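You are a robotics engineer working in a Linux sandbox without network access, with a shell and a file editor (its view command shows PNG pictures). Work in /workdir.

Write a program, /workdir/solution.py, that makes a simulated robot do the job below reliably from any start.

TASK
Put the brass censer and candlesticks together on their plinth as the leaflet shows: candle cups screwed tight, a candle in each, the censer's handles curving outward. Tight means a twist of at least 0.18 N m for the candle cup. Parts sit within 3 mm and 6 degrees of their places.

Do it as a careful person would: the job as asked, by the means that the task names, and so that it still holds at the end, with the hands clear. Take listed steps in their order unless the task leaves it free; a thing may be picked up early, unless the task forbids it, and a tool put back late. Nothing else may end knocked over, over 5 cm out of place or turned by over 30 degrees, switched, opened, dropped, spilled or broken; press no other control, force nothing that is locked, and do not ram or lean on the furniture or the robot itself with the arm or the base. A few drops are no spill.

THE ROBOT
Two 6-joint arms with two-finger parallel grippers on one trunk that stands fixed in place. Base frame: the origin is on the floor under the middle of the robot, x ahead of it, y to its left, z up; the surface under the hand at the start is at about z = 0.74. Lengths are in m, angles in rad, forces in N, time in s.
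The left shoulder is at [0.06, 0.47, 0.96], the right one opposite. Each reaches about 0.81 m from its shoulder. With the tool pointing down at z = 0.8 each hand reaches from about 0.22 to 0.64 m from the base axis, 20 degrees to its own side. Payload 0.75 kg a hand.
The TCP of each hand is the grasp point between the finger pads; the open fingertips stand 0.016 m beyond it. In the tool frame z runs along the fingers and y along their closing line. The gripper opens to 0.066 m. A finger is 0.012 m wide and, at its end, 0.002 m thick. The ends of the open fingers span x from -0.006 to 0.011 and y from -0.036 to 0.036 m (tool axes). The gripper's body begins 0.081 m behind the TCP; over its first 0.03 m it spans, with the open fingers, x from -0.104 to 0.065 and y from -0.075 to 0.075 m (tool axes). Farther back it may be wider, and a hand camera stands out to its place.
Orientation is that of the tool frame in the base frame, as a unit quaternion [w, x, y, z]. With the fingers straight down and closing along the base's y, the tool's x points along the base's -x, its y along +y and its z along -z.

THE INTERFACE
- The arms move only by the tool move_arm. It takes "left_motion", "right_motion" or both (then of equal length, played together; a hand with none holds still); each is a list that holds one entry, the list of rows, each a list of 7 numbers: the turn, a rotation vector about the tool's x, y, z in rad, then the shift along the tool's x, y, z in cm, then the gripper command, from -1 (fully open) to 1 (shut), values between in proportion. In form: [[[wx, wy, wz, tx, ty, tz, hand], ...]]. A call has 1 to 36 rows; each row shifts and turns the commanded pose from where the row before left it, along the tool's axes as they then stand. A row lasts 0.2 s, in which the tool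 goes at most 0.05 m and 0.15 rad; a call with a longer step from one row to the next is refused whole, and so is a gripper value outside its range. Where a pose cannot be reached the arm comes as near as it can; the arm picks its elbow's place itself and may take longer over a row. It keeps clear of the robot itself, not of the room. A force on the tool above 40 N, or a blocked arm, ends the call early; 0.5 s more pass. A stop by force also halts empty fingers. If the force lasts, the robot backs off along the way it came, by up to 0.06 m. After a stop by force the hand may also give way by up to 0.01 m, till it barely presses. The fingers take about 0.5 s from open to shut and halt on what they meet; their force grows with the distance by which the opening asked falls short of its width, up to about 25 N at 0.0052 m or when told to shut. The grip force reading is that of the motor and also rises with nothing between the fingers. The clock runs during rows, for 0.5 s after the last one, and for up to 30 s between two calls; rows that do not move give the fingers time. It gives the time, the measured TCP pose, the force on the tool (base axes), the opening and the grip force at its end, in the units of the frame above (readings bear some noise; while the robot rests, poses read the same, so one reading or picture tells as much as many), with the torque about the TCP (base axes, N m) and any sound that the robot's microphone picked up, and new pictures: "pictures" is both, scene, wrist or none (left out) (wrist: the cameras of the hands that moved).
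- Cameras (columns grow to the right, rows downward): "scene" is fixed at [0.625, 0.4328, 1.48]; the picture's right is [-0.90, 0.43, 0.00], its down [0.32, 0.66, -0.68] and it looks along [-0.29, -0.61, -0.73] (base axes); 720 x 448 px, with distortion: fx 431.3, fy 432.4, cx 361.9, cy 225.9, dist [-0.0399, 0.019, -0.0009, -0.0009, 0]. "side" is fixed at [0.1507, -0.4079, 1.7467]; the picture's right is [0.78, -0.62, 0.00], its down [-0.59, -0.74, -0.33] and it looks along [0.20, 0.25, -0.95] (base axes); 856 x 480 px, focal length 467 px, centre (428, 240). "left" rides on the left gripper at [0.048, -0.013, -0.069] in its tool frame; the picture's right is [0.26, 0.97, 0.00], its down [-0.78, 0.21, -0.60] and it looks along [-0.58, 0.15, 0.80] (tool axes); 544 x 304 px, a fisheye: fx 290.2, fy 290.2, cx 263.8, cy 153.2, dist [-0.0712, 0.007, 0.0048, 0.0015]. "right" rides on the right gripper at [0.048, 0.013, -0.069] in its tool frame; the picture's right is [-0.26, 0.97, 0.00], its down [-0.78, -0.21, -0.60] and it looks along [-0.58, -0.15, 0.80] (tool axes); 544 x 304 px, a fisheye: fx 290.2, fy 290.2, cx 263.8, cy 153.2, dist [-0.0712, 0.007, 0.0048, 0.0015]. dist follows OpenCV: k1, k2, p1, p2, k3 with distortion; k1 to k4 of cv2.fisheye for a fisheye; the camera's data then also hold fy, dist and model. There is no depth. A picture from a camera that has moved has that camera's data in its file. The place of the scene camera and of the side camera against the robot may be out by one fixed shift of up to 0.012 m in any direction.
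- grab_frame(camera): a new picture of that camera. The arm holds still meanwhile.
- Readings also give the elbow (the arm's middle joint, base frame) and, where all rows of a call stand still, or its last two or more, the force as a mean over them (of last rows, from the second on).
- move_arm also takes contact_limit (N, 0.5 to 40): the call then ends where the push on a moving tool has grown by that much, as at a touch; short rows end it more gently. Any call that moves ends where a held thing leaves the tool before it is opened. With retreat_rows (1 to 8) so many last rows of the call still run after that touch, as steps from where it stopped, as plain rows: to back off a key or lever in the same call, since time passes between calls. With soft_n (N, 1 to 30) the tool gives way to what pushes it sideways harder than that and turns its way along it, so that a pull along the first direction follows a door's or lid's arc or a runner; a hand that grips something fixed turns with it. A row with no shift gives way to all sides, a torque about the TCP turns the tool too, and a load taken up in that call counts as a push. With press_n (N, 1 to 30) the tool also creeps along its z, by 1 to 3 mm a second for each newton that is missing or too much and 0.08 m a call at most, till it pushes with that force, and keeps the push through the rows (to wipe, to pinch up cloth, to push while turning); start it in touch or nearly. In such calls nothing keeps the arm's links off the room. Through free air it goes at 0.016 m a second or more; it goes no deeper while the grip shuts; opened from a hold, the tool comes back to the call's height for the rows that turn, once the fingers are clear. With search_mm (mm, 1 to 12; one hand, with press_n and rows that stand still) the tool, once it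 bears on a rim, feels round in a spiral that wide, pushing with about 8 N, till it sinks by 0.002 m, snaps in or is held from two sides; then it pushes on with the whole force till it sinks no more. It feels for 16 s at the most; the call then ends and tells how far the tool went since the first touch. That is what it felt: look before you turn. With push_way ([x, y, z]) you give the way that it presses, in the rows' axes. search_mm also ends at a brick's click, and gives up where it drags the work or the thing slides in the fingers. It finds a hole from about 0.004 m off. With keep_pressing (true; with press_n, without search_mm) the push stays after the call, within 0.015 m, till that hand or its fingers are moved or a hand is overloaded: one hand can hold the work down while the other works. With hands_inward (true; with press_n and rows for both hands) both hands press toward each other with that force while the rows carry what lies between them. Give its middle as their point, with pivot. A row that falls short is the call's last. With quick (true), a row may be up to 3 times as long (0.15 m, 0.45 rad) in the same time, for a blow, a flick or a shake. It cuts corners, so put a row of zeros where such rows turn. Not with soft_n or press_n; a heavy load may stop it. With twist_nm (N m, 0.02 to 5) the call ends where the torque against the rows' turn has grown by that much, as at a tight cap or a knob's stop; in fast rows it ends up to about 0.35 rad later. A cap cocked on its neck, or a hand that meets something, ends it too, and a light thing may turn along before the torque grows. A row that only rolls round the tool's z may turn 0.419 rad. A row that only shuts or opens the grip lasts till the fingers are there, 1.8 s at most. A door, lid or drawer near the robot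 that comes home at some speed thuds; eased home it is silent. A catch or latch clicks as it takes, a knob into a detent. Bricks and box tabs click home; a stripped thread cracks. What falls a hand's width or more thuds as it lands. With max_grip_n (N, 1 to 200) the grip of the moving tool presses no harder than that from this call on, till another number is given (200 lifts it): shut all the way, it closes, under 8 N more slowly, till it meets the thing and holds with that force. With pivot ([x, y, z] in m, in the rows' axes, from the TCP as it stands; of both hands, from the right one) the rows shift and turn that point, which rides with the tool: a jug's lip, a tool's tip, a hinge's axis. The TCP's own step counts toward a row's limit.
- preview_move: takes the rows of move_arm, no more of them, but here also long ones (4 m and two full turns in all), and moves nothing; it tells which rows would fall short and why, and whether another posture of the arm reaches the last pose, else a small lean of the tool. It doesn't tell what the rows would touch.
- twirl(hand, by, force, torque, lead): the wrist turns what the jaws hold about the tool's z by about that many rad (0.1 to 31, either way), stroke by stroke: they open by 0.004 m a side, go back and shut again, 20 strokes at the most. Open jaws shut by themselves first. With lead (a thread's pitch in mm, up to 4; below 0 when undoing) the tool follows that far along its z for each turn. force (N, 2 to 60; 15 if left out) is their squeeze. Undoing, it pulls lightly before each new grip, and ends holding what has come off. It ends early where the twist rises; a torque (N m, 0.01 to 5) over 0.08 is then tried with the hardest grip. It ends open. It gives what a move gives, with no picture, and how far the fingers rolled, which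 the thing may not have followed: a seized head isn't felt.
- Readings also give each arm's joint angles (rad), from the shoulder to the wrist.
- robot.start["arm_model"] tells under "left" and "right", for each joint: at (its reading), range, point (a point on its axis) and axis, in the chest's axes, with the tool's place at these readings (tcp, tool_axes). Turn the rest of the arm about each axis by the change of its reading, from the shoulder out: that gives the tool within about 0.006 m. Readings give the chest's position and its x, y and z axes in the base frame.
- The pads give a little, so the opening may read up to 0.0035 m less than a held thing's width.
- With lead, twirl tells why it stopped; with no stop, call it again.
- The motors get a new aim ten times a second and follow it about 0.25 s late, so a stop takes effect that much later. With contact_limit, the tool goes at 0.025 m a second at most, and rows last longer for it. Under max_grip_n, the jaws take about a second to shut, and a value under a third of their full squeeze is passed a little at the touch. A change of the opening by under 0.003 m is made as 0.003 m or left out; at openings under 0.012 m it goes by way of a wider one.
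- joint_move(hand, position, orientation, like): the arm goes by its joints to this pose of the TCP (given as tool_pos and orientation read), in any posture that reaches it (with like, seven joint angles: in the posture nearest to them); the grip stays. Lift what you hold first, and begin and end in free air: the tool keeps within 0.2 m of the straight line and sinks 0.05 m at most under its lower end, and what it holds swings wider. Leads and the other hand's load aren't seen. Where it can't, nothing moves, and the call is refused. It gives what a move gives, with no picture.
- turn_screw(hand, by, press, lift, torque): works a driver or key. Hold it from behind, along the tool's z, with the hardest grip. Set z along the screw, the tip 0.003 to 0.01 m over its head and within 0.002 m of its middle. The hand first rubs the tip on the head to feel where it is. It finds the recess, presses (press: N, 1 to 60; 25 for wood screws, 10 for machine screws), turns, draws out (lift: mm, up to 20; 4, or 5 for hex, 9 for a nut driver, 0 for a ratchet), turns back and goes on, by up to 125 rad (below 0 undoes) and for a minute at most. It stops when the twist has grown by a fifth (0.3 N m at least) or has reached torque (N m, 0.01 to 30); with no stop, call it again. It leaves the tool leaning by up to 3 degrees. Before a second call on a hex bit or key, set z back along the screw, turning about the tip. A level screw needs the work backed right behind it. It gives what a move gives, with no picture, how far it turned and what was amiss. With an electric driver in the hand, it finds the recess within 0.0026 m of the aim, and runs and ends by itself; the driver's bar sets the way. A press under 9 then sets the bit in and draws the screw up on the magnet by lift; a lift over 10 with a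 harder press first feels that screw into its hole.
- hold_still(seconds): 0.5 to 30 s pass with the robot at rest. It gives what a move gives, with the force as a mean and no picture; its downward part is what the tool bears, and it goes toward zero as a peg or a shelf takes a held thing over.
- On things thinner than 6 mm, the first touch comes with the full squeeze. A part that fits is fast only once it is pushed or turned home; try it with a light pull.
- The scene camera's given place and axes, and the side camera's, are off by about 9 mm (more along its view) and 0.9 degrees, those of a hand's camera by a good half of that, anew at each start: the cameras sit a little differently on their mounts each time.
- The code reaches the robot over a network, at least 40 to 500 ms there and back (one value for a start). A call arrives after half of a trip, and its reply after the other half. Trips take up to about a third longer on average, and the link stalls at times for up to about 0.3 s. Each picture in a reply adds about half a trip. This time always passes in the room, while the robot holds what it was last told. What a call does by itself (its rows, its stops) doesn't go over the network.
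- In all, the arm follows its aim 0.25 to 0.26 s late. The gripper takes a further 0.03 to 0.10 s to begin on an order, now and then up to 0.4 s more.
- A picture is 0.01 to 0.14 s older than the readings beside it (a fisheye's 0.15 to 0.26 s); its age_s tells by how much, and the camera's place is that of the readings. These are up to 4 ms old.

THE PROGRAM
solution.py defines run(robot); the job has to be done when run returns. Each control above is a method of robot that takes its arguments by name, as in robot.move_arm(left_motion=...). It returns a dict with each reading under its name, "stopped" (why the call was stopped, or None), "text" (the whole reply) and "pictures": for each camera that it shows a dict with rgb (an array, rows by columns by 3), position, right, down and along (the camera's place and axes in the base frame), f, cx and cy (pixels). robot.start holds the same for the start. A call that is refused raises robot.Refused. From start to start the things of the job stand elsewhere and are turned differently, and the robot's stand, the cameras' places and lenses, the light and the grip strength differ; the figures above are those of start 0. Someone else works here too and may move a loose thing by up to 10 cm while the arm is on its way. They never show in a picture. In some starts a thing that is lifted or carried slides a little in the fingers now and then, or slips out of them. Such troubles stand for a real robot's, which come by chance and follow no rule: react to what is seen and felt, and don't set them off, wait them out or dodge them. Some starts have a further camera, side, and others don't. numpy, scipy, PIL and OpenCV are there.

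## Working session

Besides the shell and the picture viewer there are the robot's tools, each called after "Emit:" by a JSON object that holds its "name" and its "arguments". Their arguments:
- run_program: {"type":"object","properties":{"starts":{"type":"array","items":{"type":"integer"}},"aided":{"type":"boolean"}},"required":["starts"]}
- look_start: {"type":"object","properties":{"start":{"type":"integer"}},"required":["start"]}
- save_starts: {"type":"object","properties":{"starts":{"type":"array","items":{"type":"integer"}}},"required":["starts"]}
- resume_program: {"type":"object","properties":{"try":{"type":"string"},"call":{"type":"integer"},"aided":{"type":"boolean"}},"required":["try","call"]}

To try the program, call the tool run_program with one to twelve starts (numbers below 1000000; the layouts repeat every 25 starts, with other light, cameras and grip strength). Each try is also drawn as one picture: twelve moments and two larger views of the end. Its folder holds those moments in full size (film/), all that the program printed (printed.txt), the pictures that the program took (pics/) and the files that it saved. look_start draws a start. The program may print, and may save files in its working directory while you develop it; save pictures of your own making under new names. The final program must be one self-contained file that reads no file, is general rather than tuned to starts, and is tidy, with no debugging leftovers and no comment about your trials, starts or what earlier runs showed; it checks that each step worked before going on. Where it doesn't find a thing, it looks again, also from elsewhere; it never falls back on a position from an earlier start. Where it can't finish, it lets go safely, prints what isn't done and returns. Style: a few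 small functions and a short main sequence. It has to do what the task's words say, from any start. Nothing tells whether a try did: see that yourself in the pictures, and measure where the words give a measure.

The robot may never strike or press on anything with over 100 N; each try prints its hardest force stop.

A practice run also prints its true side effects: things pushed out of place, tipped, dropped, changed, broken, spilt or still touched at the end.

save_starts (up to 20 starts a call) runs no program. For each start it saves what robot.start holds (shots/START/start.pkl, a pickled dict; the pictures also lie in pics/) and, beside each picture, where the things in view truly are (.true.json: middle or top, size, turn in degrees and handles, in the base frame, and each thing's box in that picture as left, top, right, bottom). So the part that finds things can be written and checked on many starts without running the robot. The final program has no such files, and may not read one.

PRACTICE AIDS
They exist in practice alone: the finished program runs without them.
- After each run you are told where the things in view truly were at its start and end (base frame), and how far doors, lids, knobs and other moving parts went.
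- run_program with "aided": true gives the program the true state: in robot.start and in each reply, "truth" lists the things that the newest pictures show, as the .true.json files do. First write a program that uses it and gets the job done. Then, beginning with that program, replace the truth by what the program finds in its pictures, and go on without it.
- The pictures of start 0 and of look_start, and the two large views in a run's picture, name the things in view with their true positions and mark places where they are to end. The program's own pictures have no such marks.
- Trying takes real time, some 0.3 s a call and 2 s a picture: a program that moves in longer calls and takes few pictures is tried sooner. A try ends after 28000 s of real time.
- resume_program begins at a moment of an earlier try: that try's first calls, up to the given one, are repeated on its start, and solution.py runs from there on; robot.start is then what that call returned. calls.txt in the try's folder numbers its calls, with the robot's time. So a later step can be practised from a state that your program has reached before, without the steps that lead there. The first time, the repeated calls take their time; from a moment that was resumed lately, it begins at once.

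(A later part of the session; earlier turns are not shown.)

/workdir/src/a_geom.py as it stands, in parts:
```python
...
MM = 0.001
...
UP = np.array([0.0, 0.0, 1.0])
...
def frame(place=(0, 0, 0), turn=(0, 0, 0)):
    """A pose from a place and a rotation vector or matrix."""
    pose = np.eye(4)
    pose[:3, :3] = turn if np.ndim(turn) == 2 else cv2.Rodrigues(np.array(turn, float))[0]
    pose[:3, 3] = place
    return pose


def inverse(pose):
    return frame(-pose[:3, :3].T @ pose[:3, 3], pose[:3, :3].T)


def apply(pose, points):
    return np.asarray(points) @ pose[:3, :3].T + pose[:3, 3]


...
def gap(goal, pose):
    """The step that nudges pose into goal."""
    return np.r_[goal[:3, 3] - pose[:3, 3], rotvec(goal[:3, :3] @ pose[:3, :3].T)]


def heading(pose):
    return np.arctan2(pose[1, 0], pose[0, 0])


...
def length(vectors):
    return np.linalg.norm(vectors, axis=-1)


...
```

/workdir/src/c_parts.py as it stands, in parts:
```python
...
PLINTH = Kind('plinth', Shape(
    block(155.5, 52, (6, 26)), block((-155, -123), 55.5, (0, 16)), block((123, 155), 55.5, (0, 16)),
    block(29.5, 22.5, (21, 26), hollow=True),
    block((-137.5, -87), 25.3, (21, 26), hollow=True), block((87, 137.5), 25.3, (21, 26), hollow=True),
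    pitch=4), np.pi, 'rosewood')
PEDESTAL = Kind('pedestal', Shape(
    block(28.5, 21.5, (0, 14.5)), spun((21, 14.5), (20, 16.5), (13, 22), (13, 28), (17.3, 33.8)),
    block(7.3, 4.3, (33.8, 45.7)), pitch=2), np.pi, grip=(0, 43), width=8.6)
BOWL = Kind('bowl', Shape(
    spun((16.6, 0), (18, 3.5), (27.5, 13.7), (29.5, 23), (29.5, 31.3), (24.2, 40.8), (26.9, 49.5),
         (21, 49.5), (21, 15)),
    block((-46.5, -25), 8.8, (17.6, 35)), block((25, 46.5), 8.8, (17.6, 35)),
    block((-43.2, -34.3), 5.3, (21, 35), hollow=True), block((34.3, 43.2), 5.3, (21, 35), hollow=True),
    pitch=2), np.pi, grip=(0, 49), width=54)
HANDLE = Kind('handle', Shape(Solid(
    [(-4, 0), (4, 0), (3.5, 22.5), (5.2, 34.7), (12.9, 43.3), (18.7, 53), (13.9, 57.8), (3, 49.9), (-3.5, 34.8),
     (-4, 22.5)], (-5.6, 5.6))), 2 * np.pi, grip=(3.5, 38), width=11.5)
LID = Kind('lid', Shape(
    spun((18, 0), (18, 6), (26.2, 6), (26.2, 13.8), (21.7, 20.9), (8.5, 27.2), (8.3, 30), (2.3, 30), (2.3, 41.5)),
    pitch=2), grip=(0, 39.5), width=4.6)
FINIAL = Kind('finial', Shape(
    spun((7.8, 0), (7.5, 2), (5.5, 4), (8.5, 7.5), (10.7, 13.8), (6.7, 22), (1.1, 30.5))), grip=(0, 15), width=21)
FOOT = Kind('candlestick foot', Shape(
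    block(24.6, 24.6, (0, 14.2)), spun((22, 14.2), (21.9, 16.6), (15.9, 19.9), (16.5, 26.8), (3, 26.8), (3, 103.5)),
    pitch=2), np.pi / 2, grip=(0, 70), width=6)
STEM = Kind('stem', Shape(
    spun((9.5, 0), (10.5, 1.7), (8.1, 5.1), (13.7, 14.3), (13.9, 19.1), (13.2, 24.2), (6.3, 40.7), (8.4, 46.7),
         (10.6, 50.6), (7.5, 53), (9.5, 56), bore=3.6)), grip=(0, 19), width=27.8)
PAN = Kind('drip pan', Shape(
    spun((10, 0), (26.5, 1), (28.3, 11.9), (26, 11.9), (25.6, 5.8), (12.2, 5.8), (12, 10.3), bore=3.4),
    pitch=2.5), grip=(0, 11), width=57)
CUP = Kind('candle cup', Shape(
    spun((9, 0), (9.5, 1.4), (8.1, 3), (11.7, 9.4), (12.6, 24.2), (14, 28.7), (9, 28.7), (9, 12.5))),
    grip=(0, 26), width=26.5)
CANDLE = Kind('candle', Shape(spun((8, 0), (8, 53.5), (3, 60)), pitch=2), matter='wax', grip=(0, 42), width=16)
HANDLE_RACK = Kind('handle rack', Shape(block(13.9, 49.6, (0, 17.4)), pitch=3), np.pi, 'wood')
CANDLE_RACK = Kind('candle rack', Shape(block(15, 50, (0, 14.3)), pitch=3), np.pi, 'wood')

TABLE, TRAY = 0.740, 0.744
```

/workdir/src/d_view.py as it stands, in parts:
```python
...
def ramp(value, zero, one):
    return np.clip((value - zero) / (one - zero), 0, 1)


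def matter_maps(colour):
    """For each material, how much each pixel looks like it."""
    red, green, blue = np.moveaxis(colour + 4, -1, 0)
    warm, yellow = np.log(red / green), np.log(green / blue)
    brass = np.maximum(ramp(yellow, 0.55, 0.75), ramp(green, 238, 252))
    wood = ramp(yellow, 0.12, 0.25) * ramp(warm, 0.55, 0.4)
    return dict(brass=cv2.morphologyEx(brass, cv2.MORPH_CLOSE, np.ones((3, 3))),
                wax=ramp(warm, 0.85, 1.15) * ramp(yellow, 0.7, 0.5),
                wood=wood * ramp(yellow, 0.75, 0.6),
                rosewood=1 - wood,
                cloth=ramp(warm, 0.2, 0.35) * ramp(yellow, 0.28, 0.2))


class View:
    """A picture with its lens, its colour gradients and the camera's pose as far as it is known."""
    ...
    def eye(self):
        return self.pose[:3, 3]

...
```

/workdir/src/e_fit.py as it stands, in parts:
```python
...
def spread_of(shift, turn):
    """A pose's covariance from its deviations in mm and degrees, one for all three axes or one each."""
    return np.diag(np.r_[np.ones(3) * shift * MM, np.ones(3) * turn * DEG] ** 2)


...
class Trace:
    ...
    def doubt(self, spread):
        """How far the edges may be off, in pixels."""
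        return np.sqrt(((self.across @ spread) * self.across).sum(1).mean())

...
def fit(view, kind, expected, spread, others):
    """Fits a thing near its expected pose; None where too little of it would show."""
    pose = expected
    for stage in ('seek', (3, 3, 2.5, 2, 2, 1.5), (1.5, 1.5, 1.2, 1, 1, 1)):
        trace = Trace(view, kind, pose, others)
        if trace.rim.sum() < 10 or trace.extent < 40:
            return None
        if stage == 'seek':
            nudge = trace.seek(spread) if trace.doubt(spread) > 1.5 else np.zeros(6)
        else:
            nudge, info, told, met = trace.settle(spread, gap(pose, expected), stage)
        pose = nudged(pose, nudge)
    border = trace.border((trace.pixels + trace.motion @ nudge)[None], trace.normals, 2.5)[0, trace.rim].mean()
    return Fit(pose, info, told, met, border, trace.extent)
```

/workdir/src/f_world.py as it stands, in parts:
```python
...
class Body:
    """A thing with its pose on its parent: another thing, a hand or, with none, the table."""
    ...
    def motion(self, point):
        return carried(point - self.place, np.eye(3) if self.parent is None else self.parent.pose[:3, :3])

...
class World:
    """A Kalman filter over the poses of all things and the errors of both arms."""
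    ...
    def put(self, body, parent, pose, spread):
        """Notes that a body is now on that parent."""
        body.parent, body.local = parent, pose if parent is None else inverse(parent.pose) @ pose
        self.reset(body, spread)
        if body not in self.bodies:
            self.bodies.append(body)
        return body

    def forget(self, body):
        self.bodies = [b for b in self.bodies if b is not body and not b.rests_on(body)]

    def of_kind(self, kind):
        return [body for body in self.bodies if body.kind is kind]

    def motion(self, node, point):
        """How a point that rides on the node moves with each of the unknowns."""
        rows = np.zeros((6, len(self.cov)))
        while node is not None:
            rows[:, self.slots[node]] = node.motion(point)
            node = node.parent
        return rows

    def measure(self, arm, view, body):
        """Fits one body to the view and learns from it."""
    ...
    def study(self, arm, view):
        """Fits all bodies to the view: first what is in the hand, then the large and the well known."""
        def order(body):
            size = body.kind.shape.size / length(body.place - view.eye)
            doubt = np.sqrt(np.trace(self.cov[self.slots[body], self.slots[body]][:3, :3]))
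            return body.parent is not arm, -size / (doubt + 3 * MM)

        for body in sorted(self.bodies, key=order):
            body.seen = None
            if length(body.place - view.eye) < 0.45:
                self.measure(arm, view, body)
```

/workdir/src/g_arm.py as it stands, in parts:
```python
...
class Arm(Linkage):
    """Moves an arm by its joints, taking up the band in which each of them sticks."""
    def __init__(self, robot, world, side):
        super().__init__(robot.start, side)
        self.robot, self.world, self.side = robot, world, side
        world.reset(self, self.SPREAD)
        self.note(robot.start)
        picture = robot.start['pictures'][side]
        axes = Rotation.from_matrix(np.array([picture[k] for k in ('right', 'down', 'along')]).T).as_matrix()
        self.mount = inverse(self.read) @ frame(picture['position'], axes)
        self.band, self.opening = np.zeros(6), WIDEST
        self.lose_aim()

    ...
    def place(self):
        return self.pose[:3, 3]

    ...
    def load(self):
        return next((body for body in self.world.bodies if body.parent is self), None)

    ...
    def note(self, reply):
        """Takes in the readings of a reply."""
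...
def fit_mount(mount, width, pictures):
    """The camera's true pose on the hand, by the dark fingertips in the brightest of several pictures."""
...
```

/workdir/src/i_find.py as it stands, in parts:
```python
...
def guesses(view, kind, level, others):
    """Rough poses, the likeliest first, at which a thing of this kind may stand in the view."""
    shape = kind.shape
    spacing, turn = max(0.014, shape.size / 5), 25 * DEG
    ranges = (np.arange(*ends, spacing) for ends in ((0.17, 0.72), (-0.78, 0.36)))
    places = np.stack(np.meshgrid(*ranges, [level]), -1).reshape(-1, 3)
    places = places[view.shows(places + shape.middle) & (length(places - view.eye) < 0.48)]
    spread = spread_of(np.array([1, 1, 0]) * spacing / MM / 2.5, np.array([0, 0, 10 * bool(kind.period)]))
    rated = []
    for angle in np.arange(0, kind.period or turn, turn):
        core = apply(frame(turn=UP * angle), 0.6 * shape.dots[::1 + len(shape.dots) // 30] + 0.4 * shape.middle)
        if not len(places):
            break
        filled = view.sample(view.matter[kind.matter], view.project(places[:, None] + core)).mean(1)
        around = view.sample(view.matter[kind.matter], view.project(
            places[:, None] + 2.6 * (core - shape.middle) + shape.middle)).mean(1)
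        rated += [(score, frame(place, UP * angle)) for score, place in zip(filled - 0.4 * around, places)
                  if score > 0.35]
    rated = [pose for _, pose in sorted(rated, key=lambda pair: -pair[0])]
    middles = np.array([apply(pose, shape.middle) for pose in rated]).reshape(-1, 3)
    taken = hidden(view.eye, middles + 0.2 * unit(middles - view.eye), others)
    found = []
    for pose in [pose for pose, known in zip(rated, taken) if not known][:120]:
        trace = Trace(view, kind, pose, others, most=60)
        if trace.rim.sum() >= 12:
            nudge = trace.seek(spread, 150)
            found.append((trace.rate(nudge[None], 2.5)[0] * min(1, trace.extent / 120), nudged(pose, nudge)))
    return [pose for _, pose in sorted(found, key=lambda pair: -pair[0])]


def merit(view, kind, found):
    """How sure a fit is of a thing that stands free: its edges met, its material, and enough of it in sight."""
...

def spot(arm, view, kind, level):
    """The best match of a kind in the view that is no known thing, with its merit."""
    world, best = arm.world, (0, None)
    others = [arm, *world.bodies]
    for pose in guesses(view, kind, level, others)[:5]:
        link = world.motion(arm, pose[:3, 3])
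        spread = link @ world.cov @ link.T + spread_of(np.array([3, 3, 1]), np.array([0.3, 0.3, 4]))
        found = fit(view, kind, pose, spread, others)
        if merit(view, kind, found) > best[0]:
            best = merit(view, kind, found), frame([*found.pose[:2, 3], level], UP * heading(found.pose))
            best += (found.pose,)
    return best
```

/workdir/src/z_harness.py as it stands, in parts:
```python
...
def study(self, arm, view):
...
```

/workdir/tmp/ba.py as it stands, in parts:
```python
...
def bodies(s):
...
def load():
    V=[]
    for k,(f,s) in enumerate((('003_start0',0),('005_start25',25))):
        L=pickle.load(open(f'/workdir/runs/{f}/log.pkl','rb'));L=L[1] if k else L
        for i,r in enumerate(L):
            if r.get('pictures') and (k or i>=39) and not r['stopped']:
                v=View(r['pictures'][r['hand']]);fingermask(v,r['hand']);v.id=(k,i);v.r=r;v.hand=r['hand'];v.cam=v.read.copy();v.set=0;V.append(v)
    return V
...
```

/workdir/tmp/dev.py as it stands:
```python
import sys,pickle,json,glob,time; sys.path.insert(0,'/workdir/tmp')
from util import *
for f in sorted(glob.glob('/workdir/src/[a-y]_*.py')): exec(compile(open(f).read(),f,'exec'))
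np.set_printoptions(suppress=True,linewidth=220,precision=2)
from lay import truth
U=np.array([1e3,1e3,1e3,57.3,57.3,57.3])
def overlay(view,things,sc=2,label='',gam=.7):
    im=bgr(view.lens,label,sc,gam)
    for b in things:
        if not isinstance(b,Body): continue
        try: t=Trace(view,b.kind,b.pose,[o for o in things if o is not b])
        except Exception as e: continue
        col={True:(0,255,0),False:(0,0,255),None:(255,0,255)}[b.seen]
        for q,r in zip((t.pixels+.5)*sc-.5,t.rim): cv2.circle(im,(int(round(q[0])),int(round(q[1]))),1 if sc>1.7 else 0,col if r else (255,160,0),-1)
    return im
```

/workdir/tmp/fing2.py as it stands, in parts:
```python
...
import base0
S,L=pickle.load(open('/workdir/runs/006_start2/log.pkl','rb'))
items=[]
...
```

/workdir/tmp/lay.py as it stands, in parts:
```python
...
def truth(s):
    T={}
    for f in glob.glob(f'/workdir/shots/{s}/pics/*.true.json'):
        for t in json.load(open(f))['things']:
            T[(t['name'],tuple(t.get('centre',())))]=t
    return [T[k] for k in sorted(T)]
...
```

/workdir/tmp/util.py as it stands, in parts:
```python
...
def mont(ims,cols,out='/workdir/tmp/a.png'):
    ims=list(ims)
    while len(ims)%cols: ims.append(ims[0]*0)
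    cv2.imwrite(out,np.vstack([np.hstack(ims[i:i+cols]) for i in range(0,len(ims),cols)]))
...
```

Emit:
{"name": "run_program", "arguments": {"starts": [10]}}

```text
start 10: the program ran to its end; ended at 150 s after 60 calls; force stops 0; side effects: none; picture: runs/009_start10/film.png
truly, at the start (base frame, m): rosewood plinth middle [0.519, -0.242, 0.753], turned 4.0 degrees; candlestick foot middle [0.375, 0.165, 0.796], turned -90.0 degrees; candlestick stem middle [0.55, 0.19, 0.772], turned -90.0 degrees; drip pan middle [0.458, 0.165, 0.75], turned -90.0 degrees; red candle middle [0.598, 0.14, 0.777], turned -90.0 degrees; candlestick foot middle [0.375, 0.055, 0.796], turned -90.0 degrees; candlestick stem middle [0.55, 0.03, 0.772], turned -90.0 degrees; drip pan middle [0.458, 0.055, 0.75], turned -90.0 degrees; red candle middle [0.598, 0.08, 0.777], turned -90.0 degrees; censer pedestal middle [0.368, -0.474, 0.767], turned -86.0 degrees; censer bowl middle [0.372, -0.621, 0.769], turned 77.0 degrees; censer handle middle [0.457, -0.461, 0.776], turned -86.0 degrees; censer handle middle [0.517, -0.457, 0.776], turned -86.0 degrees; censer lid middle [0.532, -0.599, 0.765], turned 2.0 degrees; lotus bud finial middle [0.517, -0.504, 0.76], turned -139.0 degrees; candle cup middle [0.535, 0.135, 0.758], turned -90.0 degrees
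truly, at the end (base frame, m): rosewood plinth middle [0.519, -0.242, 0.753], turned 4.0 degrees; candlestick foot middle [0.375, 0.165, 0.796], turned -90.0 degrees; candlestick stem middle [0.55, 0.19, 0.772], turned -90.0 degrees; drip pan middle [0.458, 0.165, 0.75], turned -90.0 degrees; red candle middle [0.598, 0.14, 0.777], turned -90.0 degrees; candlestick foot middle [0.375, 0.055, 0.796], turned -90.0 degrees; candlestick stem middle [0.55, 0.03, 0.772], turned -90.0 degrees; drip pan middle [0.458, 0.055, 0.75], turned -90.0 degrees; red candle middle [0.598, 0.08, 0.777], turned -90.0 degrees; censer pedestal middle [0.368, -0.474, 0.767], turned -86.0 degrees; censer bowl middle [0.372, -0.621, 0.769], turned 77.0 degrees; censer handle middle [0.457, -0.461, 0.776], turned -86.0 degrees; censer handle middle [0.517, -0.457, 0.776], turned -86.0 degrees; censer lid middle [0.532, -0.599, 0.765], turned 2.0 degrees; lotus bud finial middle [0.517, -0.504, 0.76], turned -139.0 degrees; candle cup middle [0.535, 0.135, 0.758], turned -90.0 degrees
real 112 s, cpu 1 s, calls 60
```

Emit:
{"name": "run_program", "arguments": {"starts": [1,7,12]}}

```text
start 1: the program ran to its end; ended at 154 s after 61 calls; force stops 0; side effects: none; picture: runs/010_start1/film.png
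truly, at the start (base frame, m): rosewood plinth middle [0.427, -0.261, 0.753], turned 134.0 degrees; candlestick foot middle [0.275, 0.115, 0.796], turned -90.0 degrees; candlestick stem middle [0.45, 0.14, 0.772], turned -90.0 degrees; drip pan middle [0.358, 0.115, 0.75], turned -90.0 degrees; red candle middle [0.498, 0.09, 0.777], turned -90.0 degrees; candlestick foot middle [0.275, 0.005, 0.796], turned -90.0 degrees; candlestick stem middle [0.45, -0.02, 0.772], turned -90.0 degrees; drip pan middle [0.358, 0.005, 0.75], turned -90.0 degrees; red candle middle [0.498, 0.03, 0.777], turned -90.0 degrees; censer pedestal middle [0.279, -0.505, 0.767], turned -90.0 degrees; censer bowl middle [0.349, -0.6, 0.769], turned -90.0 degrees; censer handle middle [0.369, -0.498, 0.776], turned -90.0 degrees; censer handle middle [0.429, -0.498, 0.776], turned -90.0 degrees; censer lid middle [0.471, -0.627, 0.765], turned -147.0 degrees; lotus bud finial middle [0.292, -0.597, 0.76], turned 73.0 degrees; candle cup middle [0.435, 0.085, 0.758], turned -90.0 degrees
truly, at the end (base frame, m): rosewood plinth middle [0.427, -0.261, 0.753], turned 134.0 degrees; candlestick foot middle [0.275, 0.115, 0.796], turned -90.0 degrees; candlestick stem middle [0.45, 0.14, 0.772], turned -90.0 degrees; drip pan middle [0.358, 0.115, 0.75], turned -90.0 degrees; red candle middle [0.498, 0.09, 0.777], turned -90.0 degrees; candlestick foot middle [0.275, 0.005, 0.796], turned -90.0 degrees; candlestick stem middle [0.45, -0.02, 0.772], turned -90.0 degrees; drip pan middle [0.358, 0.005, 0.75], turned -90.0 degrees; red candle middle [0.498, 0.03, 0.777], turned -90.0 degrees; censer pedestal middle [0.279, -0.505, 0.767], turned -90.0 degrees; censer bowl middle [0.349,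 -0.6, 0.769], turned -90.0 degrees; censer handle middle [0.369, -0.498, 0.776], turned -90.0 degrees; censer handle middle [0.429, -0.498, 0.776], turned -90.0 degrees; censer lid middle [0.471, -0.627, 0.765], turned -147.0 degrees; lotus bud finial middle [0.292, -0.597, 0.76], turned 73.0 degrees; candle cup middle [0.435, 0.085, 0.758], turned -90.0 degrees
real 83 s, cpu 1 s, calls 61

start 7: the program ran to its end; ended at 172 s after 61 calls; force stops 0; side effects: none; picture: runs/010_start7/film.png
truly, at the start (base frame, m): rosewood plinth middle [0.437, -0.264, 0.753], turned 83.0 degrees; candlestick foot middle [0.275, 0.115, 0.796], turned -90.0 degrees; candlestick stem middle [0.45, 0.14, 0.772], turned -90.0 degrees; drip pan middle [0.358, 0.115, 0.75], turned -90.0 degrees; red candle middle [0.498, 0.09, 0.777], turned -90.0 degrees; candlestick foot middle [0.275, 0.005, 0.796], turned -90.0 degrees; candlestick stem middle [0.45, -0.02, 0.772], turned -90.0 degrees; drip pan middle [0.358, 0.005, 0.75], turned -90.0 degrees; red candle middle [0.498, 0.03, 0.777], turned -90.0 degrees; censer pedestal middle [0.28, -0.505, 0.767], turned -90.0 degrees; censer bowl middle [0.391, -0.652, 0.769], turned 2.0 degrees; censer handle middle [0.37, -0.498, 0.776], turned -90.0 degrees; censer handle middle [0.43, -0.498, 0.776], turned -90.0 degrees; censer lid middle [0.466, -0.564, 0.765], turned -134.0 degrees; lotus bud finial middle [0.294, -0.601, 0.76], turned -178.0 degrees; candle cup middle [0.435, 0.085, 0.758], turned -90.0 degrees
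truly, at the end (base frame, m): rosewood plinth middle [0.437, -0.264, 0.753], turned 83.0 degrees; candlestick foot middle [0.275, 0.115, 0.796], turned -90.0 degrees; candlestick stem middle [0.45, 0.14, 0.772], turned -90.0 degrees; drip pan middle [0.358, 0.115, 0.75], turned -90.0 degrees; red candle middle [0.498, 0.09, 0.777], turned -90.0 degrees; candlestick foot middle [0.275, 0.005, 0.796], turned -90.0 degrees; candlestick stem middle [0.45, -0.02, 0.772], turned -90.0 degrees; drip pan middle [0.358, 0.005, 0.75], turned -90.0 degrees; red candle middle [0.498, 0.03, 0.777], turned -90.0 degrees; censer pedestal middle [0.28, -0.505, 0.767], turned -90.0 degrees; censer bowl middle [0.391, -0.652, 0.769], turned 2.0 degrees; censer handle middle [0.37, -0.498, 0.776], turned -90.0 degrees; censer handle middle [0.43, -0.498, 0.776], turned -90.0 degrees; censer lid middle [0.466, -0.564, 0.765], turned -134.0 degrees; lotus bud finial middle [0.294, -0.601, 0.76], turned -178.0 degrees; candle cup middle [0.435, 0.085, 0.758], turned -90.0 degrees
real 94 s, cpu 1 s, calls 61

start 12: the program ran to its end; ended at 173 s after 60 calls; force stops 0; side effects: none; picture: runs/010_start12/film.png
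truly, at the start (base frame, m): rosewood plinth middle [0.478, -0.213, 0.753], turned -71.0 degrees; candlestick foot middle [0.326, 0.186, 0.796], turned -93.0 degrees; candlestick stem middle [0.502, 0.2, 0.772], turned -93.0 degrees; drip pan middle [0.409, 0.181, 0.75], turned -93.0 degrees; red candle middle [0.547, 0.148, 0.777], turned -93.0 degrees; candlestick foot middle [0.32, 0.076, 0.796], turned -93.0 degrees; candlestick stem middle [0.493, 0.041, 0.772], turned -93.0 degrees; drip pan middle [0.403, 0.071, 0.75], turned -93.0 degrees; red candle middle [0.544, 0.088, 0.777], turned -93.0 degrees; censer pedestal middle [0.315, -0.516, 0.767], turned 174.0 degrees; censer bowl middle [0.394, -0.618, 0.769], turned -166.0 degrees; censer handle middle [0.415, -0.467, 0.776], turned -85.0 degrees; censer handle middle [0.475, -0.462, 0.776], turned -85.0 degrees; censer lid middle [0.525, -0.486, 0.765], turned 178.0 degrees; lotus bud finial middle [0.518, -0.621, 0.76], turned 14.0 degrees; candle cup middle [0.484, 0.146, 0.758], turned -93.0 degrees
truly, at the end (base frame, m): rosewood plinth middle [0.478, -0.213, 0.753], turned -71.0 degrees; candlestick foot middle [0.326, 0.186, 0.796], turned -93.0 degrees; candlestick stem middle [0.502, 0.2, 0.772], turned -93.0 degrees; drip pan middle [0.409, 0.181, 0.75], turned -93.0 degrees; red candle middle [0.547, 0.148, 0.777], turned -93.0 degrees; candlestick foot middle [0.32, 0.076, 0.796], turned -93.0 degrees; candlestick stem middle [0.493, 0.041, 0.772], turned -93.0 degrees; drip pan middle [0.403, 0.071, 0.75], turned -93.0 degrees; red candle middle [0.544, 0.088, 0.777], turned -93.0 degrees; censer pedestal middle [0.315, -0.516, 0.767], turned 174.0 degrees; censer bowl middle [0.394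, -0.618, 0.769], turned -166.0 degrees; censer handle middle [0.415, -0.467, 0.776], turned -85.0 degrees; censer handle middle [0.475, -0.462, 0.776], turned -85.0 degrees; censer lid middle [0.525, -0.486, 0.765], turned 178.0 degrees; lotus bud finial middle [0.518, -0.621, 0.76], turned 14.0 degrees; candle cup middle [0.484, 0.146, 0.758], turned -93.0 degrees
real 90 s, cpu 1 s, calls 60
```

```bash
cd /workdir; grep -v travel runs/009*/dbg.txt; grep -h real runs/010*/printed.txt
```

```text
[6] [ 2.7 27.9 13.5  1.8  9.   3.6]
[10] [ 7.2 22.5 13.5  5.4  9.   6.3]
[13] right 0.36 -0.2 0 [ 0.9  -0.    1.89  0.    1.26  0.9 ] [-3.2  -1.38 -1.59  0.3  -2.45 -3.92]
[16] right 0.44 -0.2 80 [ 0.47  0.2   1.61 -0.01  1.33 -0.92] [  0.92 -26.5    2.91   2.55  -7.12  -0.65]
[19] right 0.48 -0.22 -10 [ 0.67  0.26  1.53 -0.    1.35  0.84] [ 2.61 -4.3   3.44 -3.56 -3.53 -4.62]
[22] right 0.42 -0.25 -80 [ 0.72  0.37  1.36 -0.01  1.41  2.11] [ -3.29 -31.8    0.88   1.27  -6.45  -2.03]
[25] right 0.4 -0.53 -90 [ 0.08 -0.02  1.89 -0.01  1.27  1.66] [ 1.69 -2.04 -8.43 -0.12 -2.49  0.78]
[29] right 0.42 -0.56 90 [-0.45  0.18  1.65 -0.    1.32 -2.02] [  5.09  -4.94   3.95  -4.01 -11.46   0.98]
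[32] right 0.45 -0.56 0 [-0.29 -0.09  1.99  0.    1.25 -0.29] [ -0.17 -27.88   0.51  -6.64   3.41   4.21]
[36] right 0.32 -0.56 170 [-0.31  0.05  1.82  0.02  1.27  2.98] [ -3.97  -0.21   3.11   5.97  -5.92 -10.43]
[42] left 0.4 -0.06 -70 [ 0.96  0.75  0.73  0.    1.66 -0.26] [  2.69 -45.92   3.85  -3.26  -5.08  -1.69]
[45] left 0.37 0.1 0 [1.03 0.27 1.52 0.   1.35 1.03] [ -2.6  -13.41  -3.45  -1.15   1.95   3.36]
[48] left 0.44 0.1 -90 [ 0.64  0.41  1.29 -0.    1.43 -0.93] [ 1.98  0.13 -7.15  2.56  2.13 -0.47]
[51] left 0.51 0.11 -10 [0.76 0.53 1.11 0.   1.5  0.58] [  1.23 -36.09  -0.6   -1.06  -3.14   3.85]
[54] left 0.43 0.13 70 [0.89 0.72 0.78 0.   1.64 2.11] [-3.97 -4.78 -2.88  3.14  1.86 -1.81]
[58] left 0.3 -0.03 -120 [ 0.98  0.57  1.04  0.    1.54 -1.11] [  2.55 -45.64 -12.04  -1.81  -1.09  -4.9 ]
real 83 s, cpu 1 s, calls 61
real 90 s, cpu 1 s, calls 60
real 94 s, cpu 1 s, calls 61
```

```bash
cd /workdir/tmp; cat > t.py <<'E'
from dev import *
class R: pass
ims=[]
for f in sys.argv[1:]:
    f=glob.glob(f'/workdir/runs/{f}')[0];s=int(f.split('start')[1]);R.start=pickle.load(open(f+'/log.pkl','rb'))[0];SV=pickle.load(open(f+'/survey.pkl','rb'))
    w=World();A={h:Arm(R,w,h) for h in('left','right')}
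    for h,a in A.items():
        ps=[r['pictures'][h] for k,r,_ in SV if k==h][:3]
        m,q=fit_mount(a.mount,a.width,ps);print(h,gap(m,a.mount)*U,q);a.mount=m
    T=truth(s)
    for i,(h,r,sl) in enumerate(SV):
        a=A[h];a.slack=sl;a.note(r);v=View(r['pictures'][h],a.camera);t=time.time();c0=a.camera;w.study(a,v);msg=''
        want={PLINTH:1} if not w.of_kind(PLINTH) else {PEDESTAL:1,BOWL:1,LID:1,FINIAL:1,HANDLE_RACK:1} if h=='right' and i>3 else {FOOT:2,PAN:2,STEM:2,CUP:2,CANDLE_RACK:1} if h=='left' else {}
        while True:
            res=sorted([(*spot(a,v,k,TABLE if k is PLINTH else TRAY)[:2],k) for k in want if len(w.of_kind(k))<want[k]],key=lambda x:-x[0])
            msg+=' | '+' '.join('%s %.2f'%(k.name.split()[-1][:4],m) for m,_,k in res)
            if not res or res[0][0]<.5: break
            m,p,k=res[0];b=w.put(Body(k),None,p,spread_of(np.array([8,8,.4]),np.array([.15,.15,5])));w.measure(a,v,b)
            d=min([length(np.array(t['centre'][:2])-b.place[:2]) for t in T if t['name'].endswith(k.name)],default=0);msg+=' (%.0f)'%(d*1e3)
        print(i,h[0],'%.1fs'%(time.time()-t),(gap(a.camera,c0)*U).round(1),[b.kind.name for b in w.bodies if b.seen is False],msg)
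        ims.append(overlay(v,[a]+w.bodies,.9,i))
mont(ims,4)
E
python t.py 009*
```

```text
left [ 2.99  4.68 -1.23 -0.08  0.02 -0.32] 1.0
right [ 1.79  2.48 -5.24 -0.07 -0.04  0.41] 1.0
0 r 0.4s [0. 0. 0. 0. 0. 0.] []  | plin 0.35
1 r 0.3s [-1.4  3.4  0.9 -1.5 -1.2  1.5] []  | plin 0.59 (4) | 
2 r 0.0s [ 0.3 -1.2 -0.7  0.6  0.  -1. ] []  | 
3 r 0.0s [ 1.6 -1.7  0.9  0.5  0.3 -0.9] []  | 
4 r 4.0s [ 0.4 -0.3  4.9  0.2 -0.6 -0. ] []  | fini 0.72 bowl 0.71 pede 0.70 lid 0.33 rack 0.23 (7) | bowl 0.72 pede 0.71 lid 0.32 rack 0.21 (6) | pede 0.71 lid 0.22 rack 0.20 (3) | lid 0.35 rack 0.18
5 r 1.0s [ 0.9  0.5 -4.   0.2 -0.  -0.2] []  | lid 0.77 rack 0.62 (9) | rack 0.62 (0) | 
6 r 0.1s [ 0.7  0.3 -1.  -0.4 -0.4  0. ] []  | 
7 r 0.0s [ 0.2  0.6  0.4 -0.4 -0.   0.1] []  | 
8 l 7.3s [ 5.   3.   2.1 -1.4  1.4  0.7] []  | cup 0.83 stem 0.75 pan 0.72 rack 0.70 foot 0.46 (13) | cup 0.81 stem 0.75 pan 0.75 rack 0.70 foot 0.46 (37) | pan 0.76 stem 0.75 rack 0.70 foot 0.46 (7) | pan 0.75 stem 0.75 rack 0.70 foot 0.46 (6) | stem 0.75 rack 0.70 foot 0.46 (14) | stem 0.70 rack 0.70 foot 0.46 (15) | rack 0.70 foot 0.46 (0) | foot 0.46
9 l 0.8s [-1.8 -1.8  3.2  0.1  0.7 -0.5] []  | foot 0.73 (5) | foot 0.73 (5) | 
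10 l 0.1s [-3.5  5.8 -1.4  0.8 -0.1 -2.4] []  | 
11 l 0.1s [-0.3  1.  -1.3  0.2 -0.3 -0.2] []  | 
12 l 0.1s [-0.7  1.4 -0.5 -0.  -0.1 -0.1] []  | 
13 l 0.0s [-0.4  0.4 -0.1 -0.3  0.2  0.1] []  | 
```

View /workdir/tmp/a.png

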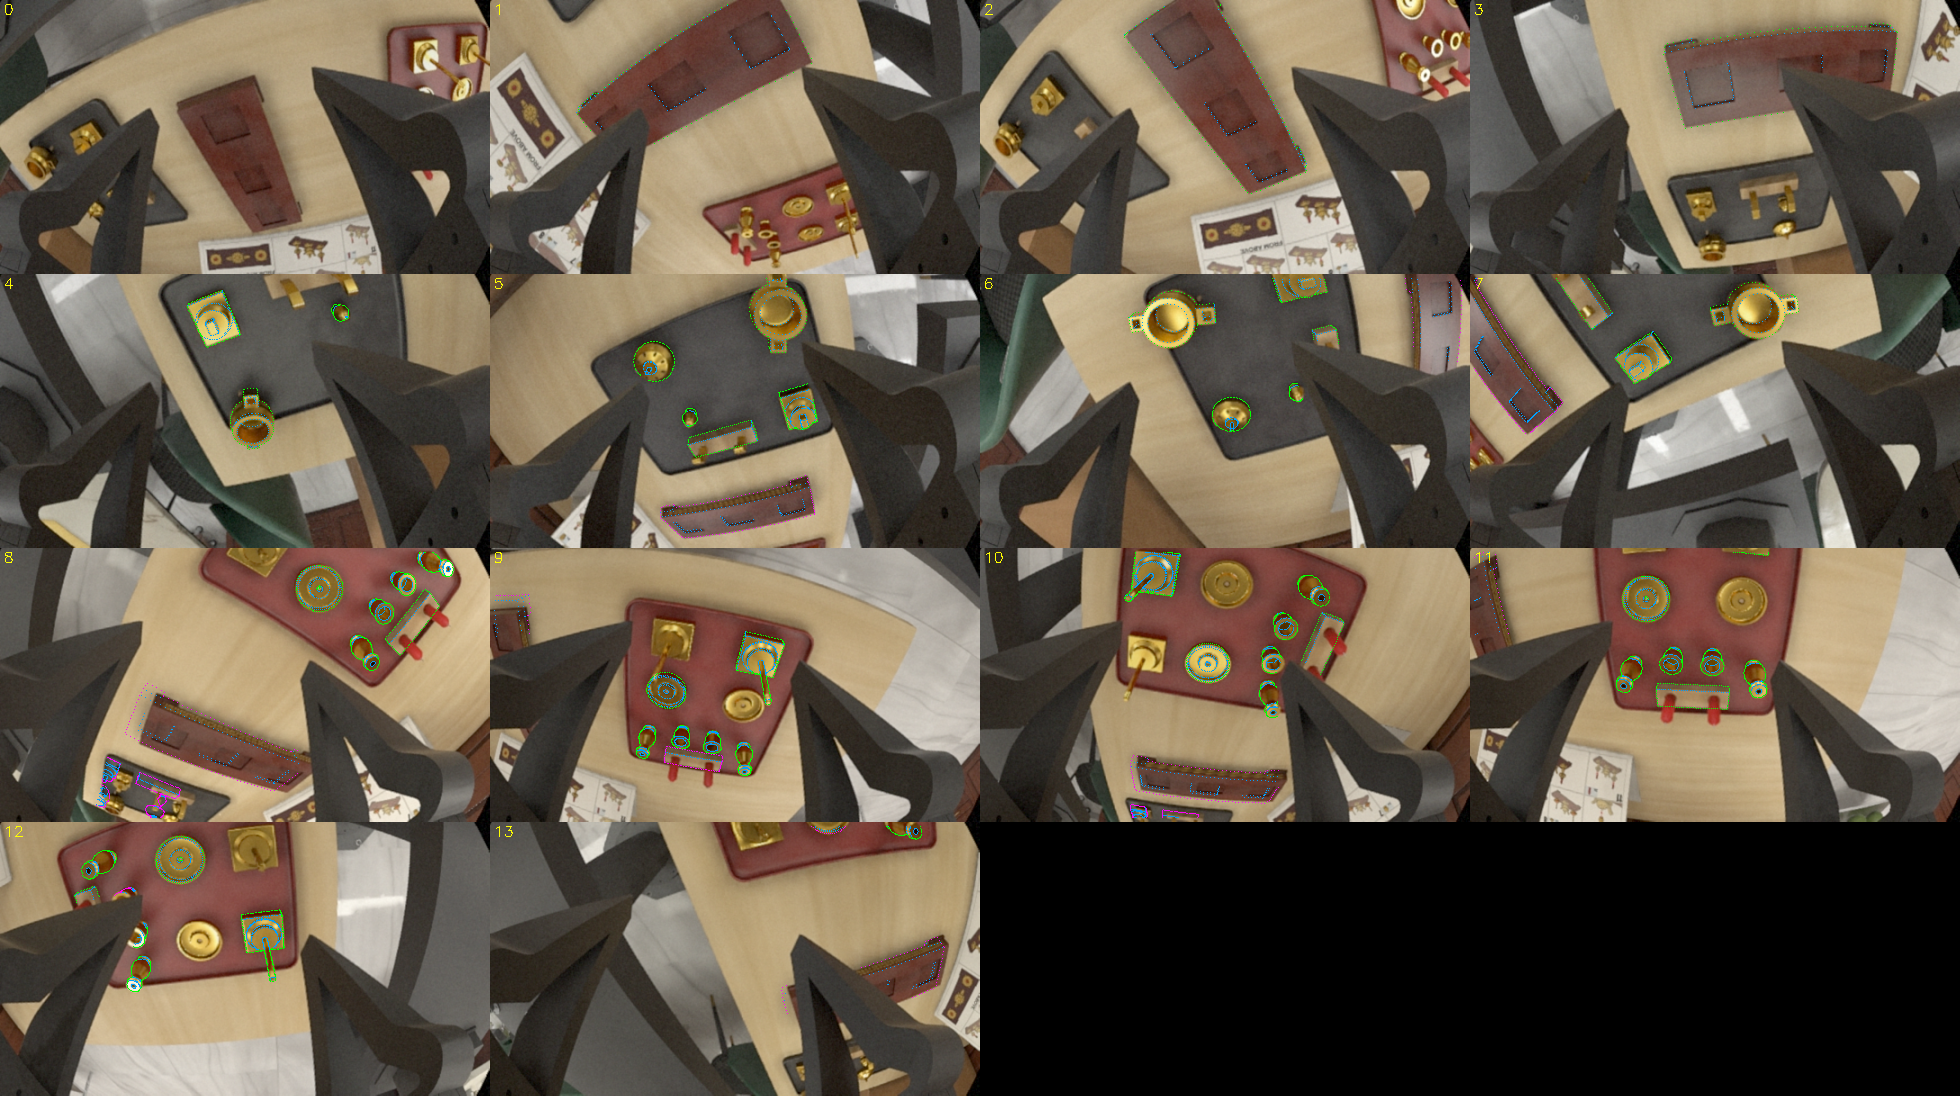

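```bash
cd /workdir; python - <<'E'
s=open('src/d_view.py').read()
s=s.replace("    return dict(brass","    table = np.percentile(green[wood > 0.9], 70) if (wood > 0.9).any() else 1\n    return dict(brass")
s=s.replace("rosewood=1 - wood,","rosewood=np.maximum(1 - wood, ramp(green / np.float32(table), 0.6, 0.4)),")
open('src/d_view.py','w').write(s)
s=open('src/e_fit.py').read()
s=s.replace("        if trace.rim.sum() < 10 or trace.extent < 40:","        if trace.rim.sum() < 10 or trace.extent < max(40, 10 * trace.doubt(spread) * (stage == 'seek')):")
open('src/e_fit.py','w').write(s)
s=open('src/f_world.py').read()
s=s.replace("if length(body.place - view.eye) < 0.45:","if length(body.place - view.eye) < 0.4 + body.kind.shape.size / 2:")
open('src/f_world.py','w').write(s)
s=open('src/c_parts.py').read()
s=s.replace("TABLE, TRAY = 0.740, 0.744\n","""TABLE, TRAY = 0.740, 0.744
LAID_OUT = {PLINTH: 1, PEDESTAL: 1, BOWL: 1, LID: 1, FINIAL: 1, HANDLE_RACK: 1,
            FOOT: 2, STEM: 2, PAN: 2, CUP: 2, CANDLE_RACK: 1}
RACKED = {HANDLE_RACK: HANDLE, CANDLE_RACK: CANDLE}
""")
open('src/c_parts.py','w').write(s)
s=open('src/i_find.py').read()
a=s.index('def spot')
s=s[:a]+'''def overlaps(kind, pose, bodies):
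    """Whether a thing would stand where a known one does."""
    for body in bodies:
        local = apply(inverse(body.pose), apply(pose, kind.shape.middle))
        if (local > body.kind.shape.low - 5 * MM).all() and (local < body.kind.shape.high + 5 * MM).all():
            return True
    return False


def spot(arm, view, kind):
    """The best match of a kind in the view that is no known thing: its merit and its pose."""
    world, best, level = arm.world, (0, None), TABLE if kind is PLINTH else TRAY
    others = [arm, *world.bodies]
    for pose in guesses(view, kind, level, others)[:5]:
        link = world.motion(arm, pose[:3, 3])
        spread = link @ world.cov @ link.T + spread_of(np.array([3, 3, 2]), np.array([0.3, 0.3, 4]))
        found = fit(view, kind, pose, spread, others)
        if merit(view, kind, found) > best[0] and not overlaps(kind, found.pose, world.bodies):
            ray = found.pose[:3, 3] - view.eye
            best = merit(view, kind, found), frame(view.eye + ray * (level - view.eye[2]) / ray[2],
                                                   UP * heading(found.pose))
    return best


def fill_rack(arm, view, rack):
    """Notes what stands in each of a rack's two holes, and which way round."""
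    kind, spread = RACKED[rack.kind], spread_of(np.array([1, 1, 0.7]), np.array([1.5, 1.5, 3]))
    for side in (-30, 30):
        poses = [rack.pose @ frame(np.array([0, side, 2.5]) * MM, UP * turn) for turn in (0, np.pi)]
        fits = [fit(view, kind, pose, spread, [arm, *arm.world.bodies]) for pose in poses]
        rates = [found.met * found.border if found else 0 for found in fits]
        dbg('rack', kind.name, np.round(rates, 2))
        if max(rates) > 0.5 and not overlaps(kind, poses[0], arm.world.of_kind(kind)):
            arm.world.measure(arm, view, arm.world.put(Body(kind), rack, poses[np.argmax(rates)], spread))


def missing(world):
    wanted = {**LAID_OUT, HANDLE: 2, CANDLE: 2}
    return [kind for kind, count in wanted.items() if len(world.of_kind(kind)) < count]


def discover(arm, view, kinds):
    """Notes those of the kinds that are still missing and show in the view, the surest first."""
    world = arm.world
    for body in world.bodies:
        if body.seen is False and body.sightings < 2:
            dbg('forget', body.kind.name)
            world.forget(body)
    kinds = [kind for kind in kinds if kind in LAID_OUT]
    while kinds := [kind for kind in kinds if kind in missing(world)]:
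        matches = sorted([(*spot(arm, view, kind), kind) for kind in kinds], key=lambda match: -match[0])
        dbg('spot', [(k.name, round(float(m), 2)) for m, _, k in matches if m > 0.3])
        kinds = [kind for rate, _, kind in matches if rate > 0.55]
        for rate, pose, kind in matches:
            if rate > 0.55 and not overlaps(kind, pose, world.bodies):
                spread = spread_of(np.array([4, 4, 0.4 + 2 * (kind is not PLINTH)]), np.array([0.1, 0.1, 4]))
                if not world.measure(arm, view, world.put(Body(kind), None, pose, spread)):
                    world.forget(world.bodies[-1])
                    kinds.remove(kind)
    for rack in world.bodies[:]:
        if rack.seen and RACKED.get(rack.kind) in missing(world):
            fill_rack(arm, view, rack)


'''
s=s.replace("(length(places - view.eye) < 0.48)","(length(places - view.eye) < 0.4 + shape.size / 3)")
open('src/i_find.py','w').write(s)
E
cd tmp; cat >> dev.py <<'E'
VERB=[0]
def dbg(*a):
    if VERB[0]: print('   ',*a)
E
cat > sv.py <<'E'
from dev import *
class R: pass
ims=[];VERB[0]='-v' in sys.argv
for f in [g for f in sys.argv[1:] for g in glob.glob(f'/workdir/runs/{f}')]:
    s=int(f.split('start')[1]);R.start=pickle.load(open(f+'/log.pkl','rb'))[0];SV=pickle.load(open(f+'/survey.pkl','rb'))
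    w=World();A={h:Arm(R,w,h) for h in('left','right')};t=time.time()
    for h,a in A.items():
        ps=[r['pictures'][h] for k,r,_ in SV if k==h][:3]
        m,q=fit_mount(a.mount,a.width,ps);print(h,gap(m,a.mount)*U,q);a.mount=m
    T=truth(s)
    for i,(h,r,sl) in enumerate(SV):
        a=A[h];a.slack=sl;a.note(r);v=View(r['pictures'][h],a.camera);c0=a.camera;w.study(a,v);n=len(w.bodies);bad=[b.kind.name for b in w.bodies if b.seen is False]
        discover(a,v,[PLINTH] if not w.of_kind(PLINTH) else list(LAID_OUT))
        print(i,h[0],(gap(a.camera,c0)*U).round(1),'pl',w.bodies[0].seen if w.bodies else '-',bad,[b.kind.name.split()[-1] for b in w.bodies[n:]])
        ims.append(overlay(v,[a]+w.bodies,.9,i))
    print('%.0fs'%(time.time()-t),[k.name for k in missing(w)],[(b.kind.name.split()[-1][:4],round(1e3*min([length(np.array(t['centre'])-apply(b.pose,b.kind.shape.middle)) for t in T if t['name'].endswith(b.kind.name)],default=0))) for b in w.bodies])
mont(ims[:28],4)
E
python sv.py 009* 010*
```

```text
left [ 2.99  4.68 -1.23 -0.08  0.02 -0.32] 1.0
right [ 1.79  2.48 -5.24 -0.07 -0.04  0.41] 1.0
0 r [-10.4  -1.7  -2.   -0.1  -1.4   0.7] pl True [] ['plinth']
1 r [-0.7  4.2 -1.  -0.9 -0.1 -0.1] pl True [] []
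2 r [ 1.2  1.  -2.4 -0.1  0.1 -0.4] pl True [] ['pedestal', 'stem']
3 r [-1.  -2.5  0.   0.3  0.3 -0.1] pl True [] []
4 r [ 2.3 -1.1  4.8  0.4 -0.7 -0.2] pl None [] ['finial', 'bowl']
5 r [ 3.7 -1.2 -2.6  0.1  0.2 -0.2] pl True [] ['lid', 'rack', 'handle', 'handle']
6 r [ 0.6 -0.9 -0.7 -0.3 -0.2  0.2] pl True [] []
7 r [-0.6 -0.2  1.1 -0.1 -0.3  0.3] pl True [] []
8 l [-8.6  6.6  0.8 -1.1  1.7 -2.2] pl True [] ['cup', 'pan', 'stem', 'rack', 'cup', 'candle', 'candle']
9 l [-2.6 -3.2  4.5 -0.6 -0.1 -0. ] pl True [] ['foot', 'pan', 'foot']
10 l [-5.3  1.8  0.5  0.7 -0.6 -0.2] pl None [] []
11 l [-0.5  6.7  1.3 -0.5 -0.2 -0.6] pl True [] []
12 l [ 1.8  3.7  0.3 -0.3  0.5 -0. ] pl None [] []
13 l [ 0.7 -2.3 -1.   0.1  0.2  0.2] pl True [] []
13s [] [('plin', 10), ('pede', 5), ('stem', 13), ('fini', 9), ('bowl', 5), ('lid', 10), ('rack', 0), ('hand', 9), ('hand', 8), ('cup', 14), ('pan', 13), ('stem', 15), ('rack', 0), ('cup', 44), ('cand', 15), ('cand', 15), ('foot', 14), ('pan', 15), ('foot', 13)]
left [-1.11 -4.93  1.71 -0.33  0.13  0.26] 1.0
right [10.46  5.73 -5.64  0.08 -0.58  0.16] 1.0
0 r [20.1  1.3  2.9  0.3  2.8 -1.4] pl True [] ['plinth']
1 r [-1.   1.9  2.8  2.3  0.5 -0.8] pl True [] []
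2 r [ 1.  -3.1  1.5  0.4  0.5  0.1] pl True [] ['stem', 'pedestal', 'rack', 'handle', 'handle']
3 r [-1.2  2.1  3.  -0.1 -0.6 -0.1] pl True [] []
4 r [ 1.8  5.3 -2.7  0.2  0.3 -0.1] pl True [] ['finial', 'bowl']
5 r [-0.9  6.6  2.2 -0.4 -0.5  0.1] pl True [] ['lid']
6 r [ 1.1  0.  -1.3  0.2  0.3  0.1] pl True ['handle'] []
7 r [ 2.3 -0.3 -0.6  0.2  0.2 -0.1] pl True ['handle'] []
8 l [15.2  3.4 -0.  -4.   2.4 -2.6] pl True [] ['cup', 'pan', 'rack', 'cup', 'candle', 'candle']
9 l [ 7.8  1.4 -0.2  0.4  1.5  0.5] pl True [] ['stem', 'foot', 'pan', 'foot']
10 l [ 2.2 -4.4 -1.4 -0.3  0.2  0.3] pl None [] []
11 l [-2.5 -2.4  1.  -0.2  0.2 -0.6] pl True [] []
12 l [ 2.1 -1.3 -1.2  0.1 -0.2  0.4] pl None [] []
13 l [ 1.6  1.8  0.4 -0.  -0.1 -0.3] pl True [] []
13s [] [('plin', 12), ('stem', 15), ('pede', 9), ('rack', 0), ('hand', 14), ('hand', 9), ('fini', 8), ('bowl', 7), ('lid', 8), ('cup', 16), ('pan', 15), ('rack', 0), ('cup', 54), ('cand', 14), ('cand', 15), ('stem', 16), ('foot', 17), ('pan', 17), ('foot', 16)]
left [ 1.44 -3.75 -9.27 -0.07  0.23 -0.08] 1.0
right [ 8.25  6.21 -1.09 -0.29 -0.21  0.59] 1.0
0 r [-13.3  -1.1   0.7  -1.5  -1.5   2.2] pl True [] ['plinth']
1 r [ 5.8 -2.5 -1.3 -1.6  1.4  0.3] pl True [] []
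2 r [-0.3 -3.7 -3.3 -0.4 -0.4  0.4] pl True [] ['stem', 'rack', 'cup', 'handle', 'handle']
3 r [ 0.4 -3.  -0.8  0.3  0.5  0.1] pl True [] []
4 r [-0.6 -4.4 -0.3 -0.1 -0.4  0.4] pl None [] ['bowl', 'lid', 'pedestal']
5 r [-1.9 -2.2  0.9 -0.2 -1.   0.4] pl None [] ['finial']
6 r [ 0.8  1.6 -2.7 -0.7 -0.1  0.1] pl True [] []
7 r [-0.5 -0.5 -0.7 -0.3  0.   0.1] pl True [] []
8 l [-16.7  -5.4  -4.5  -3.5   2.2   0.5] pl True [] ['cup', 'rack', 'candle', 'candle']
9 l [-0.6 -2.2  6.1 -0.6  1.1  0. ] pl None [] ['foot', 'pan', 'stem', 'foot', 'pan']
10 l [-7.   3.5  1.1  0.3 -0.   0.2] pl True [] []
11 l [-1.4  4.5 -0.   0.  -0.3  0.1] pl True [] []
12 l [-2.8  1.4  0.8 -0.3 -0.2 -0.1] pl None [] []
13 l [ 1.7  0.  -2.6 -0.4  0.1 -0.3] pl True [] []
12s [] [('plin', 14), ('stem', 17), ('rack', 0), ('cup', 59), ('hand', 11), ('hand', 12), ('bowl', 9), ('lid', 11), ('pede', 12), ('fini', 9), ('cup', 18), ('rack', 0), ('cand', 18), ('cand', 18), ('foot', 18), ('pan', 18), ('stem', 18), ('foot', 17), ('pan', 19)]
left [-1.26 -3.4   3.12  0.36 -0.26 -0.4 ] 1.0
right [-2.94  1.51  1.46 -0.41 -0.03  0.7 ] 1.0
0 r [12.4  4.6 -2.4 -2.2  2.4  0.9] pl True [] ['plinth']
1 r [-7.7 -3.4  8.2  0.8  0.5  2.2] pl True [] ['pan', 'lid', 'cup']
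2 r [-1.4 -2.  -1.7 -0.3 -0.2  0.3] pl True [] ['pedestal', 'rack', 'cup', 'stem', 'handle', 'handle']
3 r [-2.5 -0.8  2.2  0.5 -0.4  0.3] pl True [] []
4 r [-3.1  1.9  0.8  0.3 -0.1  0.2] pl None [] ['bowl', 'finial', 'pan']
5 r [-2.  -1.2 -0.8  0.7 -0.1  0.3] pl True ['handle'] []
6 r [ 1.3 -0.5  1.8  0.1  0.3  0.5] pl True ['handle'] []
7 r [ 0.4 -0.2  0.1  0.2  0.   0.1] pl True ['handle'] []
8 l [ 8.5 -2.2 -1.4  0.2  0.2 -0. ] pl True ['stem'] ['candle', 'candle']
9 l [ 1.6  1.5 -2.8  0.8 -0.1  0.2] pl True [] ['stem', 'foot']
10 l [ 4.1 -3.  -2.3 -0.4  0.4  0. ] pl None [] []
11 l [ 1.3 -2.1  3.2  0.   0.6 -0.1] pl True [] ['stem']
12 l [-1.  -2.2  2.5  0.  -1.2  0.2] pl None ['stem'] []
13 l [ 0.2  3.2  0.5 -0.   0.2 -0.1] pl True [] ['foot']
14s ['stem'] [('plin', 5), ('pan', 6), ('lid', 635), ('cup', 112), ('pede', 8), ('rack', 0), ('cup', 55), ('hand', 9), ('hand', 12), ('bowl', 10), ('fini', 9), ('pan', 644), ('rack', 0), ('cand', 9), ('cand', 8), ('stem', 9), ('foot', 7), ('foot', 5)]
```

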